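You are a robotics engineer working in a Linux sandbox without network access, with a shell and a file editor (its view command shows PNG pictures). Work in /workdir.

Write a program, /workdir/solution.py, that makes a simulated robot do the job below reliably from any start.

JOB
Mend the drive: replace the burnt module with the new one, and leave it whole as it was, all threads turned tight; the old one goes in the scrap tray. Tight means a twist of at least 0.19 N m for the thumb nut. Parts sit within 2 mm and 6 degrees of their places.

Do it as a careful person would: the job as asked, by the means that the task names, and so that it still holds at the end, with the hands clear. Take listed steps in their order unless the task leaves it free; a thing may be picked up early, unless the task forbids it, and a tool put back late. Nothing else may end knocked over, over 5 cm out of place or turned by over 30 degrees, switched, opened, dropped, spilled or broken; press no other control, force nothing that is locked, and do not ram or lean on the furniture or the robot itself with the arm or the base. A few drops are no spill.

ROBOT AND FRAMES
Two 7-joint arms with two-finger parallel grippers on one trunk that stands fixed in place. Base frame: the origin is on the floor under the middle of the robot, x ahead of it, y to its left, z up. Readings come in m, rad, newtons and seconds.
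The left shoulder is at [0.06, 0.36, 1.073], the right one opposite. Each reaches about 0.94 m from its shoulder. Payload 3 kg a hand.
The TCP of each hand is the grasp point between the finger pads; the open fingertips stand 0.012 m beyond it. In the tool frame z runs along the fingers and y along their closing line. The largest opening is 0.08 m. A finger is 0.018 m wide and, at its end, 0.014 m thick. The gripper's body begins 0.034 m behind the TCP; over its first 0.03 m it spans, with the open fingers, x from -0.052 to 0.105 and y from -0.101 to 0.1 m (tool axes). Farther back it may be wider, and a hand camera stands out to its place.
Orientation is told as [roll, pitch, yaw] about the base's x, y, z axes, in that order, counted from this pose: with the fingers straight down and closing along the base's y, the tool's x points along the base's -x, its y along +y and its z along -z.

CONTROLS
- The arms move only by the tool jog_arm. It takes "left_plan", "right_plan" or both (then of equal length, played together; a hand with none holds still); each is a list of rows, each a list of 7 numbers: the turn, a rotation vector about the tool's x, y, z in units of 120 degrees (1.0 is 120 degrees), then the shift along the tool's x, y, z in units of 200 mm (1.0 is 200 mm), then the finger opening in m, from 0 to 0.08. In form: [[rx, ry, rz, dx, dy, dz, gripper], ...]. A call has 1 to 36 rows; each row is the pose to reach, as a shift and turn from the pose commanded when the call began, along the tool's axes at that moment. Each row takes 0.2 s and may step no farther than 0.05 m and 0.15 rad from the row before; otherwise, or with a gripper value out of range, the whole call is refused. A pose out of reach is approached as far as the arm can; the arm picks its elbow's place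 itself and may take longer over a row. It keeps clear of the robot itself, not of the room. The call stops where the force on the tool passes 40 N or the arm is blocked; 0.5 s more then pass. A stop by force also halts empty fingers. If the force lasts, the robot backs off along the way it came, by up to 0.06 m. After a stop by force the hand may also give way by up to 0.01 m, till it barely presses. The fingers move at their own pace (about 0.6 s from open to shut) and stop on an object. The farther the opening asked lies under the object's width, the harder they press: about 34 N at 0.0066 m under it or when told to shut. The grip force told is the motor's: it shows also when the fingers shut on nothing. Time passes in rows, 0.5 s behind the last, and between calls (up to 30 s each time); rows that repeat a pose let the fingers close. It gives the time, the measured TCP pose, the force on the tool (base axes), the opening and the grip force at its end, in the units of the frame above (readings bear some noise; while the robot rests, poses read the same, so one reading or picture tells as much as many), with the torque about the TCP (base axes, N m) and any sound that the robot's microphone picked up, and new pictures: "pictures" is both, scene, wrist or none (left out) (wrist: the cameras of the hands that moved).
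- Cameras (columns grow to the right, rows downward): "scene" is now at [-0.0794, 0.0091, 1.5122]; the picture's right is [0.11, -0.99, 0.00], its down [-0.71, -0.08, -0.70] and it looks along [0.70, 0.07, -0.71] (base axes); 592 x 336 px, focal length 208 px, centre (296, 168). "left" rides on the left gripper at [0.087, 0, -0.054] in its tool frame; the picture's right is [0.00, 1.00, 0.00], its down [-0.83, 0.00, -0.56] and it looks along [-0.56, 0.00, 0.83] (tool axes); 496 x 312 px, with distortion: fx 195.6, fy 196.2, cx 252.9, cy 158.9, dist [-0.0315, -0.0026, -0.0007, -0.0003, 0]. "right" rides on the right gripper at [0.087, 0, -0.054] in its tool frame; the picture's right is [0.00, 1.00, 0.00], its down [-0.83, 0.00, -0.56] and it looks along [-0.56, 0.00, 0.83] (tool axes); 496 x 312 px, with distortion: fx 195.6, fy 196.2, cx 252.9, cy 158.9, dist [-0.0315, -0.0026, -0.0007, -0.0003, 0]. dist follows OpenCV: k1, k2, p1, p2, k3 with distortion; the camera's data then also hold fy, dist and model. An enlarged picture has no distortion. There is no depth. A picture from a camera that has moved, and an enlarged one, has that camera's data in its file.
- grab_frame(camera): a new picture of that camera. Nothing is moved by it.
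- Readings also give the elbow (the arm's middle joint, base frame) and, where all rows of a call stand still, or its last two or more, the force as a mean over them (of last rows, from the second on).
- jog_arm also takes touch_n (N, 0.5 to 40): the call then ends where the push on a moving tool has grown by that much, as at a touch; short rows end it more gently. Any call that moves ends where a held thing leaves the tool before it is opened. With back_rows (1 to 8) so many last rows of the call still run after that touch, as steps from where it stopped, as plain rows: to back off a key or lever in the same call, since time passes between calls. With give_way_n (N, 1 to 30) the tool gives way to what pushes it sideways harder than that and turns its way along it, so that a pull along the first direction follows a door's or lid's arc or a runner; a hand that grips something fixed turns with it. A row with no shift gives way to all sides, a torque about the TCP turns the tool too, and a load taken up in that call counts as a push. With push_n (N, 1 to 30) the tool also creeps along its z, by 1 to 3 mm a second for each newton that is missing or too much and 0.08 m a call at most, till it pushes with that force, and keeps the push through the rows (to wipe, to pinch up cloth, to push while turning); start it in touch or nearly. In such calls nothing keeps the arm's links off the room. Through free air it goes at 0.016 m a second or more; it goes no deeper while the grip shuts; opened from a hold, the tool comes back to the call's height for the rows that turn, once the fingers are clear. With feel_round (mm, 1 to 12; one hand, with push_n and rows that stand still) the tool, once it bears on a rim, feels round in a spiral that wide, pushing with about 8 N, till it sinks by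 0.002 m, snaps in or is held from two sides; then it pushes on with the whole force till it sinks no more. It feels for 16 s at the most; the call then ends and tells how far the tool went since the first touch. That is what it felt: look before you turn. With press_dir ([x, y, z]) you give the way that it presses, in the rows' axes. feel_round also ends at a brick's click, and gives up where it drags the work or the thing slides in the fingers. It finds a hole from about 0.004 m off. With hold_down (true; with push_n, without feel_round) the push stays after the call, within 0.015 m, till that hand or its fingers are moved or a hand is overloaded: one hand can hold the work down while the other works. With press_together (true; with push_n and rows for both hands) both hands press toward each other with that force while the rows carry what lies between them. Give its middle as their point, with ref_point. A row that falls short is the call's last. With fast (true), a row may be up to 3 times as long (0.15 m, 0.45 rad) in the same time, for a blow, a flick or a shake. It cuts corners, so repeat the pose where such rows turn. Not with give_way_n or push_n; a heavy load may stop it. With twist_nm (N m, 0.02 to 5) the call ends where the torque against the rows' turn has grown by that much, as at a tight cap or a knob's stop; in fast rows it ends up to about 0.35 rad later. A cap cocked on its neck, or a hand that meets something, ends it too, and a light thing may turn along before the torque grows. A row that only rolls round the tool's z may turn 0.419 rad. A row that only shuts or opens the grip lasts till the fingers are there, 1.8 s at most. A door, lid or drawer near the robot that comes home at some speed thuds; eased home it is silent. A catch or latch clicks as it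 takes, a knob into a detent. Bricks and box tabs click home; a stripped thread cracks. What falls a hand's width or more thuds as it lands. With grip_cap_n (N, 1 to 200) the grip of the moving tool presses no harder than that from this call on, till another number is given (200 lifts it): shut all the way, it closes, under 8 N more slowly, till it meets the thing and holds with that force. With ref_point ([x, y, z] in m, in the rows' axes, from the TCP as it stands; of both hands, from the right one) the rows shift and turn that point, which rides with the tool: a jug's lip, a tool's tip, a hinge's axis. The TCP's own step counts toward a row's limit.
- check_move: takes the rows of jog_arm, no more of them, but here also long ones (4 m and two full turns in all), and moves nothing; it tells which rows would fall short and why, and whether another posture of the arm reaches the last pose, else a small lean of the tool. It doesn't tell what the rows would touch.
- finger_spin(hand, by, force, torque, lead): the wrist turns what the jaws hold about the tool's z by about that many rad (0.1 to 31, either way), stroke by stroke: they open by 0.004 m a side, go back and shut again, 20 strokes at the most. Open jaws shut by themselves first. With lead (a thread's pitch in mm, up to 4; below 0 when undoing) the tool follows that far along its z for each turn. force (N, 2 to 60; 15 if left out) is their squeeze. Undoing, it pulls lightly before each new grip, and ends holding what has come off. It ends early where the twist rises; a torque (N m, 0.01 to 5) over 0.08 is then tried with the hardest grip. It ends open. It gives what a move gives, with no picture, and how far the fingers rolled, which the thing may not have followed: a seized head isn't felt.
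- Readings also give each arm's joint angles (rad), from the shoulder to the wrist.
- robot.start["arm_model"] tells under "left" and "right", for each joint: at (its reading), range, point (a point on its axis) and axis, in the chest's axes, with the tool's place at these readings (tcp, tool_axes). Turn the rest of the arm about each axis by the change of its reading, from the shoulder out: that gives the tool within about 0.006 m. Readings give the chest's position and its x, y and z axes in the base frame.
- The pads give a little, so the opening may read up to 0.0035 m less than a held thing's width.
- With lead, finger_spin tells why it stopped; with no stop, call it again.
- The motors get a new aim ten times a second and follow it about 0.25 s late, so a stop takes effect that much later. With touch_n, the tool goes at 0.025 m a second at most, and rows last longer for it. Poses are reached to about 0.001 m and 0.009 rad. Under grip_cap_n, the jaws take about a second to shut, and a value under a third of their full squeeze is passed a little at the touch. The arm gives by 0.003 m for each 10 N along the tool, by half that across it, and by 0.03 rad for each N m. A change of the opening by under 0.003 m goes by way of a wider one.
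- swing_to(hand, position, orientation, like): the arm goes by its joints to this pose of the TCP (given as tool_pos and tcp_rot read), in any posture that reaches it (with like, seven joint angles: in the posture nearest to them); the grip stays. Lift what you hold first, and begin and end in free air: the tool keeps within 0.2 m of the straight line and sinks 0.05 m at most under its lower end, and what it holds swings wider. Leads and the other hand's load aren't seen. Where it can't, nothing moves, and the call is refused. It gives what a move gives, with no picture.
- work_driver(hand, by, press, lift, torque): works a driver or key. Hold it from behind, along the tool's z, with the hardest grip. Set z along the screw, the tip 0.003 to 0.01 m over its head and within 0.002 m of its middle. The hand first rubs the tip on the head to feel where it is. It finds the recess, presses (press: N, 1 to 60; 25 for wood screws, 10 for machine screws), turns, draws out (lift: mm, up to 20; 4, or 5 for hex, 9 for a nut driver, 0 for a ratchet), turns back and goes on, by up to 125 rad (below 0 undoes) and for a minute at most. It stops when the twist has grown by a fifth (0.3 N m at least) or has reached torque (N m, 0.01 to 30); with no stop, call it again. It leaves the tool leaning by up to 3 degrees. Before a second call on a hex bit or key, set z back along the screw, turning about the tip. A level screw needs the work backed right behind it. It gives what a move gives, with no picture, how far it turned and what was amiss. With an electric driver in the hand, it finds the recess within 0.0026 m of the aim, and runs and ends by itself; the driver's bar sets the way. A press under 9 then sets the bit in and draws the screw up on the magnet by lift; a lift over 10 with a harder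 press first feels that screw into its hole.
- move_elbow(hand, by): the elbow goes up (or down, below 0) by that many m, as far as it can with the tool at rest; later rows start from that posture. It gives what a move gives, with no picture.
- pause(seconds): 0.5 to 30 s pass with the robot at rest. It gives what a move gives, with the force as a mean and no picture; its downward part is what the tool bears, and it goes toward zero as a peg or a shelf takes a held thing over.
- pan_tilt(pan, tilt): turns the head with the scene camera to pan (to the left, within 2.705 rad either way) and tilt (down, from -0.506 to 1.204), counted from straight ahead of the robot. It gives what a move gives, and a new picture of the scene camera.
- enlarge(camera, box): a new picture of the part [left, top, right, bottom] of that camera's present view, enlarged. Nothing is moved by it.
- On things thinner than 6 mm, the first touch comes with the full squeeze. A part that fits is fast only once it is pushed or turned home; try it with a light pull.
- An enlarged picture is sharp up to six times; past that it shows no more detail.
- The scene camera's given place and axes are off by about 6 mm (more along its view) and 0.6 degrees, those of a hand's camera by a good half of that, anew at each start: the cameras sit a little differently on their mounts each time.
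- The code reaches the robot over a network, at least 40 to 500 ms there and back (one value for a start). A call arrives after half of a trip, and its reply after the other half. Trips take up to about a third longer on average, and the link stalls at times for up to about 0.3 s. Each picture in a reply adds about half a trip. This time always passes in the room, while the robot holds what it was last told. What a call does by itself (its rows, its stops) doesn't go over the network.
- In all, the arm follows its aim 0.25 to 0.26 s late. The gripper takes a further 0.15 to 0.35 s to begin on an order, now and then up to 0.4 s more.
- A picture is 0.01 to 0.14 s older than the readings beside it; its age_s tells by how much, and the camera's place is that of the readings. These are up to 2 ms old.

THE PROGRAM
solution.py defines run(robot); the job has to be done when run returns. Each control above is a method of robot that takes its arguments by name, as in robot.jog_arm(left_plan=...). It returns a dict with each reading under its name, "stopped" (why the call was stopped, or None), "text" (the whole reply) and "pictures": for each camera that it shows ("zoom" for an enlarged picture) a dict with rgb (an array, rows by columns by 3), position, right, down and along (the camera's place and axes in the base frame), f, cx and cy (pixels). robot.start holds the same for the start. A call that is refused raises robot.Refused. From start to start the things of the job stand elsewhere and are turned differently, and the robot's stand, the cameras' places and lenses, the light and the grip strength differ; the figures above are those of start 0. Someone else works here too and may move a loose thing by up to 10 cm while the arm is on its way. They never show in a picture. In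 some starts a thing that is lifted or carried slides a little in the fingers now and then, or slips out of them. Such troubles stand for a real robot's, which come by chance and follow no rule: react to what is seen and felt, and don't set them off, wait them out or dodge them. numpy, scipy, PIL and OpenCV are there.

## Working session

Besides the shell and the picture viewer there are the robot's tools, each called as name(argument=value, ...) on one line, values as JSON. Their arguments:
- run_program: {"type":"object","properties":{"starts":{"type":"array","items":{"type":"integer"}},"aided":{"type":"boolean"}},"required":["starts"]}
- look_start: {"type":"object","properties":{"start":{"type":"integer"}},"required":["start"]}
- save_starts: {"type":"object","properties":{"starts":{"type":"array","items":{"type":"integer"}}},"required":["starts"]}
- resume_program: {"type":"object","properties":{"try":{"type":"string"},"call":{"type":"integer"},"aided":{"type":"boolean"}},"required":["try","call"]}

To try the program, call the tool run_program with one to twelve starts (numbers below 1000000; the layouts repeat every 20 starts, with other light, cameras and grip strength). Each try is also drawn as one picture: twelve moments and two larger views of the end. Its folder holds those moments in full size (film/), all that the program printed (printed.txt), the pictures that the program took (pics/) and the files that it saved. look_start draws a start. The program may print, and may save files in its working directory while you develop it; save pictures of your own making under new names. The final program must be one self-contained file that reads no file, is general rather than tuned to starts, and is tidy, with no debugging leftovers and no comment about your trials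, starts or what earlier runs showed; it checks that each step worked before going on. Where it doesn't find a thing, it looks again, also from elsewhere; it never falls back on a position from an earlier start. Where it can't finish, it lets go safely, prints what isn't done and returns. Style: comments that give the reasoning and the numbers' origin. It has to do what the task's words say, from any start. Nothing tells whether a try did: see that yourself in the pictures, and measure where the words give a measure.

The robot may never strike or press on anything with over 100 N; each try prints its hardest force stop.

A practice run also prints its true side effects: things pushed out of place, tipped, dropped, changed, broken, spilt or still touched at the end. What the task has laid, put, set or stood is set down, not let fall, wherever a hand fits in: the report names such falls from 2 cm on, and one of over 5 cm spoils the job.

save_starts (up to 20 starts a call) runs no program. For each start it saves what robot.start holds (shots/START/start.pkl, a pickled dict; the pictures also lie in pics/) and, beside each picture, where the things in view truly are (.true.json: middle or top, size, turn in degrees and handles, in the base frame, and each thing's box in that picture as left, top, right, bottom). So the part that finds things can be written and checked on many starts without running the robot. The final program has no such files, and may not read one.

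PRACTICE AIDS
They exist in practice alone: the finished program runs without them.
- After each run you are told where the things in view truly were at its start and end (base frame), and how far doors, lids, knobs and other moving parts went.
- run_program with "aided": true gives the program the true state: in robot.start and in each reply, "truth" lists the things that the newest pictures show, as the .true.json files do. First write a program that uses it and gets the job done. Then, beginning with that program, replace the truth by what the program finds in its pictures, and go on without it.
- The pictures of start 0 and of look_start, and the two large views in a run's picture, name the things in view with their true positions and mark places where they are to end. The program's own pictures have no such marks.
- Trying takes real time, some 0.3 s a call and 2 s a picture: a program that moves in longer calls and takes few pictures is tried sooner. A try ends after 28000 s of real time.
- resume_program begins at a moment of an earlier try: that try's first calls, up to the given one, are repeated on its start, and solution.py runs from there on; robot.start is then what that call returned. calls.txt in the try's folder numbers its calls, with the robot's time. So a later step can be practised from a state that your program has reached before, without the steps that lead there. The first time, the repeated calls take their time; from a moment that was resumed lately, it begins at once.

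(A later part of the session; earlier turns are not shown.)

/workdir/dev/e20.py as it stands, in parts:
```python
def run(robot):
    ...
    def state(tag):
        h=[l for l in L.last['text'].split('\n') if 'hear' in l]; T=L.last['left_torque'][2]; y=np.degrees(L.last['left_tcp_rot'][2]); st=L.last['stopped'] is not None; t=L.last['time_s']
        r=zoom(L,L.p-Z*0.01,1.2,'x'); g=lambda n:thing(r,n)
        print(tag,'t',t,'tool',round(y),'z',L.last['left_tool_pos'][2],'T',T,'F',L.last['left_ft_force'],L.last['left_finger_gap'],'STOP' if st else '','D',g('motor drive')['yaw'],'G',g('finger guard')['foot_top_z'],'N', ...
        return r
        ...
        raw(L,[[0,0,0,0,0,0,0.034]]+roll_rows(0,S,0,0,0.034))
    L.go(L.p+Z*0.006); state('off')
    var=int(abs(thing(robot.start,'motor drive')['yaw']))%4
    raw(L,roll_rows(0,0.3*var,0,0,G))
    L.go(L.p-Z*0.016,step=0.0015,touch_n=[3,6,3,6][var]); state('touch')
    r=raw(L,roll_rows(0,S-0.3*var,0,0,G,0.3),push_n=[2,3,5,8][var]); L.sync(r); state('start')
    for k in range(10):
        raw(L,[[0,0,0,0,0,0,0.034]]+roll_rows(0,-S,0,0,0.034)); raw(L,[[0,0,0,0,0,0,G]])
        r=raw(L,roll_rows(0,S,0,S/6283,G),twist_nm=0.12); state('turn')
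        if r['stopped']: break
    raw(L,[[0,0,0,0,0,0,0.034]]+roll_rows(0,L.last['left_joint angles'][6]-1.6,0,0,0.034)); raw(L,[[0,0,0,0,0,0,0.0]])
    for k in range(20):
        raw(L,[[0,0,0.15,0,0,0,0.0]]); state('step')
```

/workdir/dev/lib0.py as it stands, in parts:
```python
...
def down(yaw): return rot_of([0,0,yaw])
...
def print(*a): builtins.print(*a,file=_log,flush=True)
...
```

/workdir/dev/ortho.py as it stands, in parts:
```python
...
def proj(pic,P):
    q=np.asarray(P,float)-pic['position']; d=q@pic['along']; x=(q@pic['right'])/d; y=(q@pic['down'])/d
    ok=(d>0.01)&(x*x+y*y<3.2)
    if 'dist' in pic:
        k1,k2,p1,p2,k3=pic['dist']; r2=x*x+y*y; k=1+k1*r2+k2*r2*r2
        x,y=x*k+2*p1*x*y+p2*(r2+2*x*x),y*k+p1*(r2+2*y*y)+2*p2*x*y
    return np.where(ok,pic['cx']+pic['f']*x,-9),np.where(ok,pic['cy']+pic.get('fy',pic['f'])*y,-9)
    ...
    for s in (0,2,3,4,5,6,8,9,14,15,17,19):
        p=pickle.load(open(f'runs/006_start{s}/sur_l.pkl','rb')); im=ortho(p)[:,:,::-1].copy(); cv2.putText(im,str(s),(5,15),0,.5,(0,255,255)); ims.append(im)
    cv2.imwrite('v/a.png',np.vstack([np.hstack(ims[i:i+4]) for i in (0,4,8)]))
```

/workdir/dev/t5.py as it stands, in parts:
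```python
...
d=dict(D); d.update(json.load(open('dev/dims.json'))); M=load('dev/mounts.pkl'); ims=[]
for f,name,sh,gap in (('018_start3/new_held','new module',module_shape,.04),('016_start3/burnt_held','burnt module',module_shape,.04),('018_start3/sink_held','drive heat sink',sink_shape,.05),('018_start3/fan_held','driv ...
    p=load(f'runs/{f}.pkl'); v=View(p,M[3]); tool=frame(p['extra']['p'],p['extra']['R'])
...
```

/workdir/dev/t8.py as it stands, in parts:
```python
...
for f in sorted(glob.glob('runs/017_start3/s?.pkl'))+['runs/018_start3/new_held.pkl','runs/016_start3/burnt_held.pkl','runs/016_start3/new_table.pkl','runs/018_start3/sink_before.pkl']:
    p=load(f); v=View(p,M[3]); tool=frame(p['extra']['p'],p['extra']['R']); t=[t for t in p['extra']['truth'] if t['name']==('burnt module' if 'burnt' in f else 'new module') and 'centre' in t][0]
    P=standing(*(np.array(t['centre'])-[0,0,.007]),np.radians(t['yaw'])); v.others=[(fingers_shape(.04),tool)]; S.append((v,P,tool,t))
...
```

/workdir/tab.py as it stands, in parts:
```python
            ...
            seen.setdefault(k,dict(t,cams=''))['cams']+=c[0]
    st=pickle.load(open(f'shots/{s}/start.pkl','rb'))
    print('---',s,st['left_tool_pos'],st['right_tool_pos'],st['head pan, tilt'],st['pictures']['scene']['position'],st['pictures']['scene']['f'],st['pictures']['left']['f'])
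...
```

```bash
cd /workdir; mkdir -p old; cp src/*.py old/; cat > src/a_geom.py <<'E'
"""Mend the motor drive with the left arm.

Order of work: both thumb nuts off, guard, fan and heat sink lifted from the studs and set aside,
the burnt module into the scrap tray, the new one into the socket, the stack back on, both nuts tight.

Everything is found by fitting the things' edges to pictures of the hand's camera. That camera is first
calibrated on the drive, since it sits some mm off its told place and the holes leave only 0.5 mm.
"""
import cv2
import numpy as np
from scipy.spatial.transform import Rotation

MM = 0.001
DEG = np.pi / 180
UP = np.array([0.0, 0.0, 1.0])
BENCH = 0.740  # height of the mat, as the fingertips touch it


# ---------------------------------------------------------------- frames (4 x 4 matrices)

def frame(position=(0, 0, 0), axes=None):
    pose = np.eye(4)
    pose[:3, 3] = position
    if axes is not None:
        pose[:3, :3] = axes
    return pose


def turn(rotvec):
    return frame(axes=Rotation.from_rotvec(rotvec).as_matrix())


def standing(position, yaw):
    return frame(position) @ turn(UP * yaw)


def raised(pose, by):
    return frame(UP * by) @ pose


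def carry(pose, points):
    return np.asarray(points) @ pose[:3, :3].T + pose[:3, 3]


def inv(pose):
    return frame(-pose[:3, :3].T @ pose[:3, 3], pose[:3, :3].T)


def rotvec_of(pose):
    return Rotation.from_matrix(pose[:3, :3]).as_rotvec()


def yaw_of(pose):
    """The heading, taken from the y axis so that it also holds for a leaning tool."""
    return np.arctan2(-pose[0, 1], pose[1, 1])


def tilt_of(pose):
    return np.arccos(np.clip(pose[2, 2], -1, 1))


def wrap(angle, period=2 * np.pi):
    return (angle + period / 2) % period - period / 2


def length(vectors):
    return np.linalg.norm(vectors, axis=-1)


def apart(first, second):
    """Distance and angle between two poses."""
    return length(first[:3, 3] - second[:3, 3]), length(rotvec_of(inv(first) @ second))


def grid(xs, ys, zs):
    return np.stack(np.meshgrid(xs, ys, zs, indexing="ij"), -1).reshape(-1, 3)


def spread(reach, step):
    """Even steps from -reach to reach, with zero among them."""
    count = int(round(reach / step))
    return np.arange(-count, count + 1) * step


E
cat > src/b_shapes.py <<'E'
# ---------------------------------------------------------------- shapes

class Shape:
    """A rigid thing as blocks and posts, with the edges that a camera sees on it.

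    It is described in mm from the middle of its foot, and kept in m.
    """

    def __init__(self, step=1.5):
        self.step = step  # spacing of the points along an edge
        self.solids = np.zeros((0, 7))  # middle, half size, 1 for a post
        self.points = np.zeros((0, 3))
        self.tangents = np.zeros((0, 3))

    def edge(self, points, tangents):
        self.points = np.vstack([self.points, points * MM])
        self.tangents = np.vstack([self.tangents, np.broadcast_to(tangents, points.shape)])

    def line(self, start, end):
        start, run = np.array(start, float), np.subtract(end, start)
        count = int(length(run) / self.step)
        if count > 1:  # the corners are left out, as they are rounded
            self.edge(start + np.outer(np.arange(1, count) / count, run), run / length(run))

    def rect(self, x, y, z, dx, dy):
        for side in (-0.5, 0.5):
            self.line((x - dx / 2, y + side * dy, z), (x + dx / 2, y + side * dy, z))
            self.line((x + side * dx, y - dy / 2, z), (x + side * dx, y + dy / 2, z))

    def ring(self, x, y, z, diameter):
        angle = np.linspace(0, 2 * np.pi, max(12, int(np.pi * diameter / self.step)), False)
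        out = np.stack([np.cos(angle), np.sin(angle), 0 * angle], 1)
        self.edge((x, y, z) + out * diameter / 2, np.cross(UP, out))

    def solid(self, x, y, low, high, dx, dy, is_post=0):
        row = np.array([x, y, (low + high) / 2, dx / 2, dy / 2, (high - low) / 2]) * MM
        self.solids = np.vstack([self.solids, [*row, is_post]])

    def block(self, x, y, low, high, dx, dy):
        self.solid(x, y, low, high, dx, dy)
        self.rect(x, y, low, dx, dy)
        self.rect(x, y, high, dx, dy)
        for cx, cy, _ in grid([x - dx / 2, x + dx / 2], [y - dy / 2, y + dy / 2], [0]):
            self.line((cx, cy, low), (cx, cy, high))

    def post(self, x, y, low, high, diameter):
        self.solid(x, y, low, high, diameter, diameter, 1)
        self.ring(x, y, low, diameter)
        self.ring(x, y, high, diameter)

    def walls(self, low, high, dx, dy, thickness):
        for side in (-0.5, 0.5):
            self.solid(side * (dx - thickness), 0, low, high, thickness, dy)
            self.solid(0, side * (dy - thickness), low, high, dx, thickness)

    def hulls(self, pose):
        """For each solid, points in the base frame that enclose it."""
        angle = np.arange(12) * np.pi / 6
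        circles = np.vstack([np.stack([np.cos(angle), np.sin(angle), 0 * angle + z], 1) for z in (-1, 1)])
        cube = grid([-1, 1], [-1, 1], [-1, 1])
        return [carry(pose, solid[:3] + solid[3:6] * (circles if solid[6] else cube)) for solid in self.solids]

    def outline(self, pose, eye):
        """Edge points and their directions in the base frame, with the posts' sides as seen from eye."""
        points, tangents = [self.points], [self.tangents]
        local_eye = carry(inv(pose), eye)
        for x, y, z, radius, _, half, _ in self.solids[self.solids[:, 6] > 0]:
            towards = local_eye[:2] - (x, y)
            aside = np.arccos(min(1.0, radius / length(towards)))
            heights = z + spread(half, self.step * MM)[1:-1]
            for angle in np.arctan2(towards[1], towards[0]) + np.array([-aside, aside]):
                points.append(grid([x + radius * np.cos(angle)], [y + radius * np.sin(angle)], heights))
                tangents.append(np.tile(UP, (len(heights), 1)))
        return carry(pose, np.vstack(points)), np.vstack(tangents) @ pose[:3, :3].T

    def hides(self, pose, points, eye):
        """Which of the points the thing hides from eye."""
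        start = carry(inv(pose), points)[:, None]
        run = carry(inv(pose), eye) - start
        run = np.where(np.abs(run) < 1e-9, 1e-9, run)
        start = start - self.solids[:, :3]
        half = self.solids[:, 3:6] - 0.3 * MM  # a little smaller, lest it hide its own edges
        first, second = (-half - start) / run, (half - start) / run
        enter, leave = np.minimum(first, second).max(-1), np.maximum(first, second).min(-1)
        square = (run[..., :2] ** 2).sum(-1)
        middle = -(start[..., :2] * run[..., :2]).sum(-1) / square
        chord = middle ** 2 - ((start[..., :2] ** 2).sum(-1) - half[:, 0] ** 2) / square
        chord = np.where(self.solids[:, 6] > 0, np.sign(chord) * np.sqrt(np.abs(chord)), np.inf)
        enter, leave = np.maximum(enter, middle - chord), np.minimum(leave, middle + chord)
        return (np.minimum(leave, 1) > np.maximum(enter, 0)).any(1)


# All sizes below were measured in close pictures of the parts, from several sides.
STUD_X = 36  # the two studs stand this far from the drive's middle
STUD_TOP = 93.5
BOARD_TOP = 20


def drive_shape():
    shape = Shape(2.5)
    shape.block(0, 0, 0, 17.3, 150, 110)
    shape.solid(0, 0, 17, BOARD_TOP, 142, 102)
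    shape.rect(0, 0, BOARD_TOP, 142, 102)
    shape.step = 1.5
    for side in (-1, 1):
        shape.post(STUD_X * side, 0, BOARD_TOP, STUD_TOP - 0.7, 6)  # the tip is chamfered
        shape.post(61, 34.2 * side, BOARD_TOP, 37.1, 13.7)  # capacitor
        shape.ring(61, 34.2 * side, 37.1, 9.9)
    shape.walls(BOARD_TOP, 23.8, 47.3, 39.3, 2)  # socket
    for z in (BOARD_TOP, 23.8):
        shape.rect(0, 0, z, 47.3, 39.3)
        shape.rect(0, 0, z, 43.3, 35.3)
    shape.block(-63.3, 24.8, BOARD_TOP, 32.2, 11.7, 40.5)  # terminal block
    for screw in (-1.5, -0.5, 0.5, 1.5):
        shape.ring(-63.3, 24.8 + screw * 10.1, 32.2, 4.6)
    return shape


def module_shape():
    shape = Shape()
    shape.block(0, 0, 0.3, 12.4, 39.5, 31.7)  # 40 x 32, less its rounded edges
    shape.block(0, 0, 12.4, 14, 34, 26)
    return shape


def layer_shape(height, dx=50, dy=50):
    """A square layer of the stack with its two lugs."""
    shape = Shape()
    shape.block(0, 0, 0, height, dx, dy)
    for side in (-1, 1):
        shape.post(STUD_X * side, 0, 0, height, 16)
        shape.solid(27 * side, 0, 0, height, 8, 12)
        for z in (0, height):
            shape.ring(STUD_X * side, 0, z, 6.7)
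    return shape


def sink_shape():
    shape = layer_shape(24, dx=51)
    shape.step = 4
    for fin in range(-4, 5):
        for side in (-0.5, 0.5):
            shape.line((5 * fin + side, -25, 24), (5 * fin + side, 25, 24))
    return shape


def fan_shape():
    shape = layer_shape(15)
    for z in (0, 15):
        shape.ring(0, 0, z, 47.1)
    shape.ring(0, 0, 14.8, 19.2)
    return shape


def guard_shape():
    shape = layer_shape(10, 50.3, 50.3)
    for z in (0, 10):
        shape.rect(0, 0, z, 44, 44)
    shape.step = 4
    for bar in range(-3, 4):
        for side in (-1.05, 1.05):
            shape.line((-22, 6 * bar + side, 10), (22, 6 * bar + side, 10))
    return shape


def nut_shape():
    shape = Shape()
    shape.post(0, 0, 5.4, 15, 25.8)
    shape.post(0, 0, 0, 5.4, 13)
    for z in (0, 15):
        shape.ring(0, 0, z, 6.4)
    return shape


def tray_shape():
    shape = Shape(3)
    shape.solid(0, 0, 0, 4, 110, 90)
    shape.walls(0, 25, 110, 90, 4)
    shape.rect(0, 0, 0.5, 109, 89)
    shape.rect(0, 0, 24.5, 110, 90)
    shape.rect(0, 0, 24.5, 103, 83)
    return shape


def plate_shape():
    shape = Shape(2.5)
    shape.block(0, 0, 0, 8, 70, 60)
    return shape


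def fingers_shape(gap):
    """The fingers and their links in the tool's frame, as they hide things from the camera."""
    shape = Shape()
    for side in (-1, 1):
        shape.solid(0, side * (gap / MM / 2 + 7.5), -8, 12.5, 18, 14)
        shape.solid(0, side * (gap / MM / 2 + 19), -36, -6, 22, 24)
    return shape


def hand_cloud(gap):
    """Points on the underside of the whole hand, in the tool's frame."""
    inner = gap / MM / 2
    fingers = grid(spread(9, 3), inner + np.linspace(0, 14, 6), [12, 4, -4])
    links = np.vstack([grid(spread(9, 3), [inner + 14 + out], [-out]) for out in range(2, 34, 3)])
    body = grid(spread(20, 4), np.arange(0, 102, 4), [-34.5])
    back_box = grid(np.arange(-52, -20, 4), np.arange(0, 17, 4), [-45])
    camera = grid(np.arange(21, 106, 4), np.arange(0, 25, 4), [-49])
    wrist = grid(spread(56, 8), np.arange(0, 57, 8), [-110, -180])
    half = np.vstack([fingers, links, body, back_box, camera, wrist]) * MM
    return np.vstack([half, half * (1, -1, 1)])


E
cat > src/c_eye.py <<'E'
# ---------------------------------------------------------------- pictures

MAT_RGB = np.array([115, 170, 140])  # the mat in even light; it is the white balance's reference
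FAINT_EDGE = 0.03  # an edge this strong counts half; the cameras' grain stays well under it

# Hue (degrees), saturation and value ranges in a balanced picture.
COLOURS = {
    "green": ((105, 185), (0.12, 0.5), (0.2, 9)),
    "yellow": ((36, 68), (0.4, 1), (0.25, 9)),
    "blue": ((200, 255), (0.3, 1), (0.15, 9)),
    "red": ((-15, 13), (0.45, 1), (0.25, 9)),
    "copper": ((13, 36), (0.45, 1), (0.42, 9)),
    "pink": ((-40, 15), (0.08, 0.42), (0.5, 9)),
    "pale": ((0, 360), (0, 0.17), (0.3, 9)),
    "dark": ((0, 360), (0, 1), (0, 0.38)),
}


def sample(image, pixels, how=cv2.INTER_LINEAR):
    """The image's values at a table (rows x columns x 2) of pixel places; 0 outside."""
    return cv2.remap(image, np.float32(pixels), None, how)


def hull_mask(size, outlines):
    """A picture of the given (width, height) that is 1 within the hull of each set of pixels."""
    mask = np.zeros(size[::-1], np.uint8)
    for pixels in outlines:
        cv2.fillConvexPoly(mask, cv2.convexHull(np.int32(np.round(pixels))), 1)
    return mask


class Camera:
    """A camera's geometry; mount is the true camera's pose in the told camera's frame."""

    def __init__(self, picture, mount):
        axes = np.column_stack([picture["right"], picture["down"], picture["along"]])
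        self.told = frame(picture["position"], Rotation.from_matrix(axes).as_matrix())
        self.mount = mount
        self.focal = np.array([picture["f"], picture.get("fy", picture["f"])])
        self.centre = np.array([picture["cx"], picture["cy"]]) - 0.5  # told from the picture's corner
        self.dist = picture.get("dist", np.zeros(5))
        self.size = np.array(picture["rgb"].shape[1::-1])

    @property
    def pose(self):
        return self.told @ self.mount

    @property
    def eye(self):
        return self.pose[:3, 3]

    def project(self, points):
        local = carry(inv(self.pose), points)
        depth = np.maximum(local[..., 2], 0.01)
        x, y = local[..., 0] / depth, local[..., 1] / depth
        k1, k2, p1, p2, _ = self.dist
        r2 = np.minimum(x * x + y * y, 3.5)  # the lens's formula folds back beyond the picture
        radial = 1 + k1 * r2 + k2 * r2 * r2
        bent = np.stack([x * radial + 2 * p1 * x * y + p2 * (r2 + 2 * x * x),
                         y * radial + 2 * p2 * x * y + p1 * (r2 + 2 * y * y)], -1)
        return self.centre + self.focal * bent

    def scale(self, points):
        """Pixels per m at these points."""
        return self.focal[0] / np.maximum(carry(inv(self.pose), points)[..., 2], 0.01)

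    def normals(self, points, tangents):
        along = self.project(points + tangents * 1e-4) - self.project(points)
        return along[:, ::-1] * (1, -1) / (length(along)[:, None] + 1e-12)


class View(Camera):
    """A picture with its camera."""

    def __init__(self, picture, mount, balance=1.0):
        super().__init__(picture, mount)
        self.rgb = np.float32(picture["rgb"] * balance / 255)
        self.hsv = cv2.cvtColor(cv2.GaussianBlur(self.rgb, (0, 0), 0.7), cv2.COLOR_RGB2HSV)
        self.hand = []  # (shape, pose) of the fingers and of what they hold
        self.others = []  # the same for all else that may stand in the way
        # The structure tensor tells how strong an edge of any given direction is. The root
        # lifts the faint edges on the black parts.
        smooth = cv2.GaussianBlur(np.sqrt(self.rgb / self.rgb.mean() + 0.02), (0, 0), 0.7)
        gx, gy = (cv2.Scharr(smooth, cv2.CV_32F, *way) / 32 for way in ((1, 0), (0, 1)))
        self.tensor = np.dstack([(gx * gx - gy * gy).sum(2), (2 * gx * gy).sum(2)])

    def coloured(self, *names):
        """A picture that is 1 where one of these colours is."""
        hue, saturation, value = np.moveaxis(self.hsv, 2, 0)
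        found = np.zeros(hue.shape, bool)
        for (h0, h1), (s0, s1), (v0, v1) in (COLOURS[name] for name in names):
            found |= (((hue - h0) % 360 <= h1 - h0) & (s0 <= saturation) & (saturation <= s1)
                      & (v0 <= value) & (value <= v1))
        return np.float32(found)

    def shows(self, points, bodies=()):
        pixels = self.project(points)
        seen = ((pixels > 3) & (pixels < self.size - 4)).all(-1)
        for shape, pose in [*bodies, *self.hand, *self.others]:
            seen[seen] = ~shape.hides(pose, points[seen], self.eye)
        return seen

    def edges(self, bodies):
        """The points of the bodies' edges that the picture should show, and their directions."""
        parts = [shape.outline(pose, self.eye) for shape, pose in bodies]
        points, tangents = (np.vstack(part) for part in zip(*parts))
        seen = self.shows(points, bodies)
        return points[seen], tangents[seen]

    def nearest_edges(self, points, normals, slack):
        """For each point: pixels along its normal to the likeliest edge, and how well that fits (0 to 1)."""
        sigma = np.maximum(slack * self.scale(points), 0.7)[:, None]
        steps = spread(min(2.5 * sigma.max() + 1, 40), 0.5)
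        across = sample(self.tensor, self.project(points)[:, None] + steps[:, None] * normals[:, None])
        nx, ny = normals.T[..., None]
        energy = np.maximum(across[..., 0] * (nx * nx - ny * ny) + across[..., 1] * 2 * nx * ny, 0)
        before, here, after = energy[:, :-4], energy[:, 2:-2], energy[:, 4:]
        peak = (here > energy[:, 1:-3]) & (here >= energy[:, 3:-1])
        between = (after - before) / (2 * (2 * here - before - after) + 1e-12)
        offset = steps[2:-2] + np.clip(between, -0.5, 0.5)
        fit = peak * here / (here + FAINT_EDGE ** 2) * np.exp(-0.5 * (offset / sigma) ** 2)
        best = np.arange(len(points)), fit.argmax(1)
        return offset[best], fit[best]

    def edge_maps(self, blur):
        """For eight directions of the normal: how near each pixel is to such an edge."""
        maps = []
        for angle in np.arange(8) * np.pi / 4:
            energy = np.maximum(self.tensor @ np.float32([np.cos(angle), np.sin(angle)]) - 0.5 * length(self.tensor), 0)
            near = cv2.dilate(energy / (energy + FAINT_EDGE ** 2), np.ones((2 * int(blur / 2) + 1,) * 2))
            near = cv2.GaussianBlur(near, (0, 0), blur / 2)
            maps.append(near - 0.5 * cv2.blur(near, (int(8 * blur) + 3,) * 2))  # clutter counts less
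        return np.pad(maps, ((0, 0), (1, 1), (1, 1)))


# ---------------------------------------------------------------- fitting shapes to pictures

def placed(parts, pose):
    return [(shape, pose @ where) for shape, where in parts]


def scan(view, parts, poses, shifts, step, keep):
    """Try each pose at each shift, step apart. Returns the best few poses that differ from each other."""
    maps = view.edge_maps(max(1.0, 0.6 * step * view.scale(poses[0][:3, 3])))
    tries = []
    for pose in poses:
        points, tangents = view.edges(placed(parts, pose))
        if len(points) < 20:
            continue
        some = np.linspace(0, len(points) - 1, min(len(points), 160)).astype(int)
        nx, ny = view.normals(points[some], tangents[some]).T
        way = np.round(np.arctan2(ny, nx) * 8 / np.pi).astype(int) % 8
        pixels = np.clip(view.project(points[some] + shifts[:, None]) + 1.5, 0, view.size + 1).astype(int)
        scores = maps[way, pixels[..., 1], pixels[..., 0]].mean(1) * len(points) / (len(points) + 20)
        tries += [(scores[k], frame(shifts[k]) @ pose) for k in np.argsort(-scores)[:8]]
    best = []
    for _, pose in sorted(tries, key=lambda entry: -entry[0]):
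        if all(np.any(np.array(apart(pose, other)) > (1.5 * step, 12 * DEG)) for other in best):
            best.append(pose)
            if len(best) == keep:
                break
    return best


def twist_rows(points, pulls, about):
    """How far small turns and shifts of the frame about move the points along the pulls."""
    return np.hstack([np.cross(points - about[:3, 3], pulls) @ about[:3, :3], pulls @ about[:3, :3]])


def nudged(pose, twist):
    return pose @ frame(twist[3:]) @ turn(twist[:3])


def refine(views, parts, pose, freedom, axes=None, slack=1.5 * MM, mount_freedom=np.zeros(6)):
    """Slide the parts, (shape, place in pose) each, onto the pictures' edges by Gauss-Newton steps.

    freedom is the expected error of pose: three turns and three shifts, in the given axes or else the
    base's. With mount_freedom the camera's mount is fitted too. Edges are first sought within slack, in
    the end within 0.3 mm. Returns the share of the edges that the pictures bear out, and the pose.
    """
    about = frame(pose[:3, 3], None if axes is None else axes[:3, :3])
    place = inv(about) @ pose
    prior = np.concatenate([freedom, mount_freedom])
    total, fits = np.zeros(12), np.zeros(1)
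    for slack in np.geomspace(slack, 0.3 * MM, 2 + int(2 * np.log(slack / (0.3 * MM)))):
        edges = [(view, *view.edges(placed(parts, about @ place))) for view in views]
        edges = [(view, carry(inv(about), points), tangents @ about[:3, :3])
                 for view, points, tangents in edges if len(points) >= 20]
        if not edges:
            return 0.0, pose
        for _ in range(3):
            rows, offsets, fits = [], [], []
            for view, points, tangents in edges:
                points = carry(about, points)
                pixels, scale = view.project(points), view.scale(points)
                normals = view.normals(points, tangents @ about[:3, :3].T)
                offset, fit = view.nearest_edges(points, normals, slack)
                pulls = np.stack([((view.project(points + 1e-5 * axis) - pixels) * normals).sum(1)
                                  for axis in np.eye(3)], 1) / (1e-5 * scale[:, None])
                rows.append(np.hstack([twist_rows(points, pulls, about), -twist_rows(points, pulls, view.pose)]))
                offsets.append(offset / scale)
                fits.append(fit)
            rows, offsets, fits = np.vstack(rows) * prior, np.concatenate(offsets), np.concatenate(fits)
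            weighted = rows.T * fits / (1.5 * slack) ** 2
            step = np.linalg.solve(weighted @ rows + np.eye(12), weighted @ offsets - total)
            total += step
            about = nudged(about, (step * prior)[:6])
            for view in views:
                view.mount = nudged(view.mount, (step * prior)[6:])
    return fits.sum() / (len(fits) + 10), about @ place


E
cat > dev/vt.py <<'E'
import pickle,numpy as np,cv2,glob,time,sys,json
exec(''.join(open(f).read() for f in sorted(glob.glob('/workdir/src/*.py'))))
def load(f): return pickle.load(open(f,'rb'))
def tpose(T,name,i=0):
    t=[t for t in T if t['name']==name and 'centre' in t][i]
    return standing((t['centre'][0],t['centre'][1],t['foot_top_z'][0]),np.radians(t['yaw']))
def draw(view,bodies,sc=2):
    im=cv2.resize(np.uint8(np.clip(view.rgb*255,0,255))[:,:,::-1],None,fx=sc,fy=sc,interpolation=cv2.INTER_CUBIC)
    P,T=view.edges(bodies)
    if len(P)<2: return im
    o,f=view.nearest_edges(P,view.normals(P,T),0.3*MM)
    for (u,v),w in zip((view.project(P)+0.5)*sc-0.5,f):
        cv2.circle(im,(int(u*16),int(v*16)),14 if sc>1 else 8,(0,255,0) if w>0.4 else (255,0,255),-1,cv2.LINE_AA,4)
    return im
def sheet(ims,cols,out='/workdir/v/a.png'):
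    h=max(i.shape[0] for i in ims); w=max(i.shape[1] for i in ims)
    ims=[cv2.copyMakeBorder(i,0,h-i.shape[0],0,w-i.shape[1],0) for i in ims]
    ims=ims+[ims[0]*0]*(-len(ims)%cols)
    cv2.imwrite(out,np.vstack([np.hstack(ims[i:i+cols]) for i in range(0,len(ims),cols)]))
def whole():
    return [(drive_shape(),frame()),(module_shape(),frame((0,0,.020))),(sink_shape(),frame((0,0,.034))),(fan_shape(),frame((0,0,.058))),(guard_shape(),frame((0,0,.073))),(nut_shape(),frame((.036,0,.083))),(nut_shape(),frame((-.036,0,.083)))]
E
cat > dev/t9.py <<'E'
exec(open('/workdir/dev/vt.py').read())
M=load('dev/mounts.pkl'); ims=[]
p=load('runs/016_start3/tray.pkl'); v=View(p,M[3]); P=tpose(p['extra']['truth'],'scrap tray')
sc,Q=refine([v],[(tray_shape(),frame())],P,[0,0,.05,.003,.003,0]); print(sc,(Q-P)[:3,3]*1e3); ims.append(draw(v,[(tray_shape(),Q)],3)[100:800,300:1200])
p=load('runs/016_start3/new_table.pkl'); v=View(p,M[3]); P=tpose(p['extra']['truth'],'spares plate')
sc,Q=refine([v],[(plate_shape(),frame())],P,[0,0,.05,.003,.003,0]); print(sc,(Q-P)[:3,3]*1e3); ims.append(draw(v,[(plate_shape(),Q)],3)[0:700,300:1200])
sheet(ims,2)
E
python dev/t9.py; ls runs/016_start3/pics | tail -30 | tr '\n' ' '
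```

```text
0.5941301041419229 [-0.13768737  0.22291915  0.        ]
0.5566833924341259 [-0.3512318  -0.72764252  0.        ]
200_zoom.json 200_zoom.png 210_zoom.json 210_zoom.png 216_zoom.json 216_zoom.png 222_zoom.json 222_zoom.png 226_zoom.json 226_zoom.png 235_zoom.json 235_zoom.png 240_zoom.json 240_zoom.png 246_zoom.json 246_zoom.png 249_zoom.json 249_zoom.png 260_zoom.json 260_zoom.png 265_zoom.json 265_zoom.png 272_zoom.json 272_zoom.png 275_zoom.json 275_zoom.png 284_zoom.json 284_zoom.png 290_zoom.json 290_zoom.png 
```

View /workdir/v/a.png

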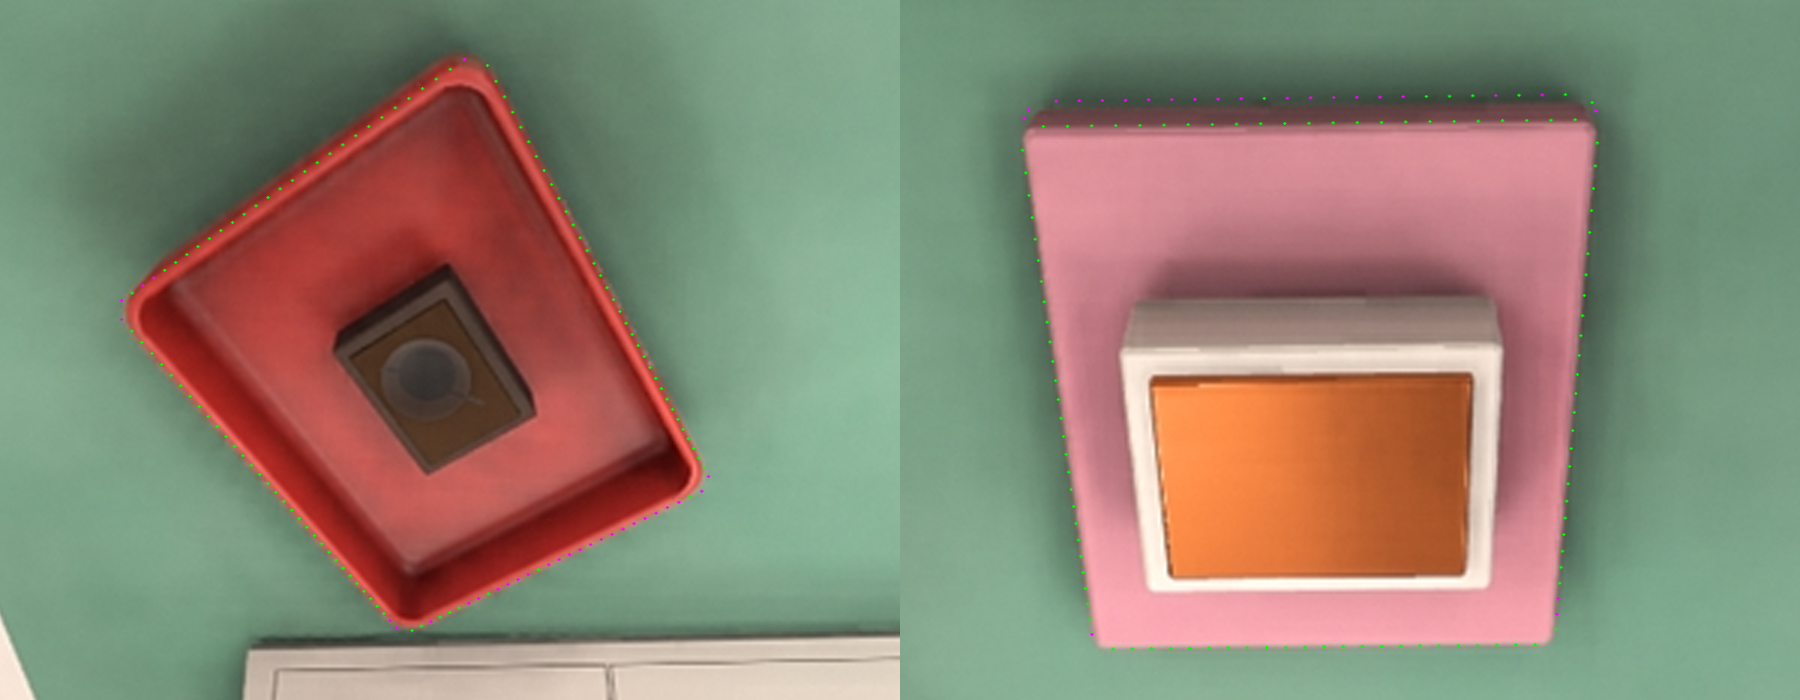

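```bash
cd /workdir; python - <<'E'
s=open('src/b_shapes.py').read()
s=s.replace("""    shape.walls(0, 25, 110, 90, 4)
    shape.rect(0, 0, 0.5, 109, 89)
    shape.rect(0, 0, 24.5, 110, 90)
    shape.rect(0, 0, 24.5, 103, 83)
""","""    shape.walls(0, 24.5, 109.4, 89.4, 3)
    shape.rect(0, 0, 0.5, 109.4, 89.4)
    shape.rect(0, 0, 24.5, 109.4, 89.4)
    shape.rect(0, 0, 24.5, 103.4, 83.4)
""").replace("shape.block(0, 0, 0, 8, 70, 60)","shape.block(0, 0, 0.5, 8, 69.5, 59.5)")
open('src/b_shapes.py','w').write(s)
E
cat > src/d_hand.py <<'E'
# ---------------------------------------------------------------- the hand

WIDE = 0.08
SHOULDER = np.array([0.06, 0.36])
REACH = 0.78  # with the fingers down the left arm is stretched at 0.805 m from its shoulder
WRIST_MIDDLE = -0.75  # the last joint runs from -3.65 to 2.08 rad
WRIST_PLAY = 2.35  # a stroke from -3.1 to 1.6 rad is six of the nut's eight flats
FINGERS_DOWN = turn((0, np.pi, 0))


class Trouble(Exception):
    """A step went wrong; it may be tried again."""


def tool(position, yaw, lean=0.0):
    """A tool pose with the fingers down. The camera trails the heading; lean tips the hand towards it."""
    return standing(position, yaw) @ FINGERS_DOWN @ turn((0, -lean, 0))


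def backed(pose, back, up):
    """The tool pose drawn back, level, to its camera's side, and raised."""
    yaw = yaw_of(pose)
    return frame((-back * np.cos(yaw), -back * np.sin(yaw), up)) @ pose


def bearing(position):
    """The heading at which the last joint reads zero; it was read off the arm at several places."""
    return np.arctan2(position[1] - SHOULDER[1], position[0] - SHOULDER[0]) - 0.06


def wrist_of(pose):
    return WRIST_MIDDLE + wrap(yaw_of(pose) - bearing(pose[:3, 3]) - WRIST_MIDDLE)


def stretch_of(pose):
    """How far out from the shoulder the wrist is, some 0.2 m behind the TCP."""
    return length(carry(pose, (0, 0, -0.2))[:2] - SHOULDER)


def within_reach(position):
    out = np.array(position[:2]) - SHOULDER
    return np.array([*(SHOULDER + out * min(1, REACH / length(out))), position[2]])


def between(start, end, step, angle):
    """Poses from start (left out) to end. The heading turns the way that the wrist's range allows."""
    yaws = [wrist_of(pose) + bearing(pose[:3, 3]) for pose in (start, end)]
    first, last = (turn(-UP * yaw) @ frame(axes=pose[:3, :3]) for yaw, pose in zip(yaws, (start, end)))
    tip, shift = rotvec_of(inv(first) @ last), end[:3, 3] - start[:3, 3]
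    count = int(np.ceil(max(length(shift) / step, np.hypot(yaws[1] - yaws[0], length(tip)) / angle, 1)))
    return [standing(start[:3, 3] + share * shift, yaws[0] + share * (yaws[1] - yaws[0])) @ first @ turn(share * tip)
            for share in np.arange(1, count + 1) / count]


class Hand:
    """One arm's moves and readings."""

    def __init__(self, robot, side):
        self.robot, self.side, self.opening = robot, side, WIDE
        self.read(robot.start)

    def read(self, reply):
        axes = Rotation.from_euler("xyz", reply[self.side + "_tcp_rot"]).as_matrix()
        self.pose = frame(reply[self.side + "_tool_pos"], axes) @ FINGERS_DOWN
        self.gap = reply[self.side + "_finger_gap"]
        self.wrist = reply[self.side + "_joint angles"][6]
        self.twist = reply[self.side + "_torque"][2]  # what a nut sets against being tightened

    def play(self, rows, **options):
        """Run rows of (turn in rad, shift in m, opening). Returns why they were stopped, if so."""
        plan = [[float(value) for value in (*np.divide(spin, 120 * DEG), *np.divide(shift, 0.2), opening)]
                for spin, shift, opening in rows]
        reply = self.robot.jog_arm(**{self.side + "_plan": plan}, **options)
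        self.read(reply)
        self.opening = rows[-1][2]
        return reply["stopped"]

    def move(self, *path, opening=None, step=0.04, **options):
        """Go through the poses, counting from the measured pose."""
        opening = self.opening if opening is None else opening
        poses = [pose for start, end in zip((self.pose, *path), path) for pose in between(start, end, step, 0.13)]
        while poses:
            steps = []
            while poses and len(steps) < 36 and (not steps or length(steps[-1][0]) < 2.8):
                ahead = inv(self.pose) @ poses.pop(0)
                steps.append((rotvec_of(ahead), ahead[:3, 3], opening))
            stopped = self.play(steps, **options)
            if stopped:
                return stopped
        return None

    def grip(self, opening):
        return self.play([((0, 0, 0), (0, 0, 0), opening)])

    def roll(self, angle, opening, pitch=0.0, step=0.41, **options):
        """Set the fingers, then roll about them (clockwise from above), following a thread of that pitch."""
        count = int(np.ceil(abs(angle) / step))
        angles = np.linspace(0, angle, count + 1)[0 if opening != self.opening else 1:]
        return self.play([(UP * part, UP * part * pitch / (2 * np.pi), opening) for part in angles], **options)


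E
cat > src/e_bench.py <<'E'
# ---------------------------------------------------------------- the things and the bench

class Thing:
    """Something of the job. Its pose is kept relative to its carrier: the drive, the tray, the hand or none."""

    def __init__(self, name, shape, size, colours, seat=None, grips=(), width=0.0, symmetry=2):
        self.name, self.shape, self.colours = name, shape, colours
        self.size = np.array(size) * MM
        self.seat = None if seat is None else frame(np.array(seat) * MM)  # its place in the drive
        self.grips, self.width = grips, width  # tool poses in its own frame, and its width between the pads
        self.symmetry = symmetry  # how often it looks the same in a full turn; 0 if it is round
        self.carrier, self.local = None, None
        self.lost = False

    @property
    def pose(self):
        return self.local if self.carrier is None else self.carrier.pose @ self.local

    @property
    def middle(self):
        return carry(self.pose, UP * self.size[2] / 2)

    def put(self, pose, carrier=None):
        self.carrier, self.lost = carrier, False
        self.local = pose if carrier is None else inv(carrier.pose) @ pose

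    def filling(self, step):
        """Points all through its box, in its own frame."""
        xs, ys, zs = (np.linspace(-side / 2, side / 2, 2 + int(side / step)) for side in self.size)
        return grid(xs, ys, zs + self.size[2] / 2)


def module(name, colours):
    # The studs are in the way of an upright hand. So it takes the module's near end, the fingertips
    # 14 mm from the middle and 7 mm over the foot (the socket is 4 high), and leans away from the studs.
    lean = 17 * DEG
    grips = [backed(tool((0, 0, 6.8 * MM), yaw, lean), 14.2 * MM, 0) @ frame((0, 0, -12 * MM))
             for yaw in (np.pi / 2, -np.pi / 2)]
    return Thing(name, module_shape(), (40, 32, 14), colours, (0, 0, BOARD_TOP), grips, 0.040)


def layer(name, shape, height, colours, foot, grip_height):
    grips = [tool((0, 0, grip_height * MM), yaw) for yaw in (0, np.pi)]
    return Thing(name, shape, (88, 50, height), colours, (0, 0, foot), grips, 0.050)


def thumb_nut(name, side):
    # The fingertips stay 4 mm over the foot, clear of the guard. The rim grips as eight flats.
    grips = [tool((0, 0, 16 * MM), flat * np.pi / 4) for flat in range(8)]
    return Thing(name, nut_shape(), (26, 26, 15), ("pale",), (STUD_X * side, 0, 83), grips, 0.0245, symmetry=0)


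class Bench:
    """The bench from above, in cells of 2 mm: where there is free mat, and how high things stand."""

    CELL = 2 * MM
    CORNER = np.array([0.1, -0.6])
    SIZE = (560, 700)

    def __init__(self):
        xs, ys = (corner + np.arange(count) * self.CELL for corner, count in zip(self.CORNER, self.SIZE))
        self.places = np.dstack([*np.meshgrid(xs, ys), np.full(self.SIZE[::-1], BENCH)])
        self.mat = self.top = np.zeros(self.SIZE[::-1], bool)
        self.strangers = np.zeros(self.SIZE[::-1], np.float32)

    def cells(self, points):
        return (points[..., :2] - self.CORNER) / self.CELL

    def at(self, chart, points):
        column, row = np.moveaxis(np.clip(self.cells(points) + 0.5, 0, np.array(self.SIZE) - 1).astype(int), -1, 0)
        return chart[row, column]

    def chart(self, view, image, height=0.0):
        """The image laid on a level plane at that height over the bench."""
        return sample(image, view.project(self.places + UP * height))

    def distance(self, region):
        """For each cell of the region, the way to the nearest cell outside it."""
        return cv2.distanceTransform(np.uint8(region), cv2.DIST_L2, 5) * self.CELL

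    def see_mat(self, views):
        """The mat is the largest green patch, and the bench top is the rectangle round it."""
        green = np.any([self.chart(view, view.coloured("green")) > 0.7 for view in views], 0)
        count, labels, stats, _ = cv2.connectedComponentsWithStats(
            cv2.morphologyEx(np.uint8(green), cv2.MORPH_OPEN, np.ones((3, 3))))
        if count < 2 or stats[1:, cv2.CC_STAT_AREA].max() * self.CELL ** 2 < 0.03:
            return False
        self.mat = labels == 1 + stats[1:, cv2.CC_STAT_AREA].argmax()
        self.corners = cv2.boxPoints(cv2.minAreaRect(cv2.findNonZero(np.uint8(self.mat))))
        self.top = hull_mask(self.SIZE, [self.corners]) > 0
        return True

    def see_strangers(self, views, bodies):
        """Whatever covers the mat and is none of the bodies gets a height that is on the safe side.

        Such things (leaflets that lean back, a reel stand) are at most 0.27 m high and rise
        by less than 2 in 1 from 0.04 m at their foot.
        """
        hulls = [hull for shape, pose in bodies for hull in shape.hulls(pose)]
        shadows = [self.cells(view.eye + (hull - view.eye) * ((BENCH - view.eye[2]) / (hull[:, 2:] - view.eye[2])))
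                   for view in views for hull in hulls]
        known = cv2.dilate(hull_mask(self.SIZE, shadows), np.ones((9, 9))) > 0
        covered = cv2.morphologyEx(np.uint8(self.top & ~self.mat & ~known), cv2.MORPH_OPEN, np.ones((11, 11))) > 0
        self.strangers = np.minimum(0.04 + 2 * self.distance(covered | ~self.top), 0.27) * covered

    def relief(self, bodies, margin):
        """The height of everything, each thing widened by margin."""
        chart = np.full(self.SIZE[::-1], BENCH, np.float32)
        for hull in sorted((hull for shape, pose in bodies for hull in shape.hulls(pose)), key=lambda h: h[:, 2].max()):
            cv2.fillConvexPoly(chart, cv2.convexHull(np.int32(np.round(self.cells(hull)))), float(hull[:, 2].max()))
        return cv2.dilate(np.maximum(chart, BENCH + self.strangers), np.ones((2 * round(margin / self.CELL) + 1,) * 2))

    def headroom(self, relief, points):
        return (points[:, 2] - self.at(relief, points)).min()


E
cat > src/f_look.py <<'E'
# ---------------------------------------------------------------- knowing where things are

SEEN = 0.42  # true fits bear out over half of a thing's edges, chance fits a third at most
LEVEL = np.array([0, 0, 0.03, 2 * MM, 2 * MM, 0])  # freedom of a thing that stands on a known height
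LOOSE = np.array([0.12, 0.12, 0.05, 3 * MM, 3 * MM, 4 * MM])  # of a thing that lies anyhow
PINCHED = np.array([0.005, 0.05, 0.005, 2 * MM, 0.4 * MM, 2 * MM])  # between the pads, in the tool's axes
MOUNT = np.array([0.006, 0.006, 0.006, 4 * MM, 4 * MM, 5 * MM])  # the hand camera's stated error
SPARE = 0.014  # height kept free under hand and load, which may slide some 5 mm in the fingers


class Scene:
    """The things of the job, the looking for them, and moves that keep clear of them."""

    def __init__(self, robot):
        self.robot, self.hand, self.bench = robot, Hand(robot, "left"), Bench()
        self.lens = robot.start["pictures"]["left"]
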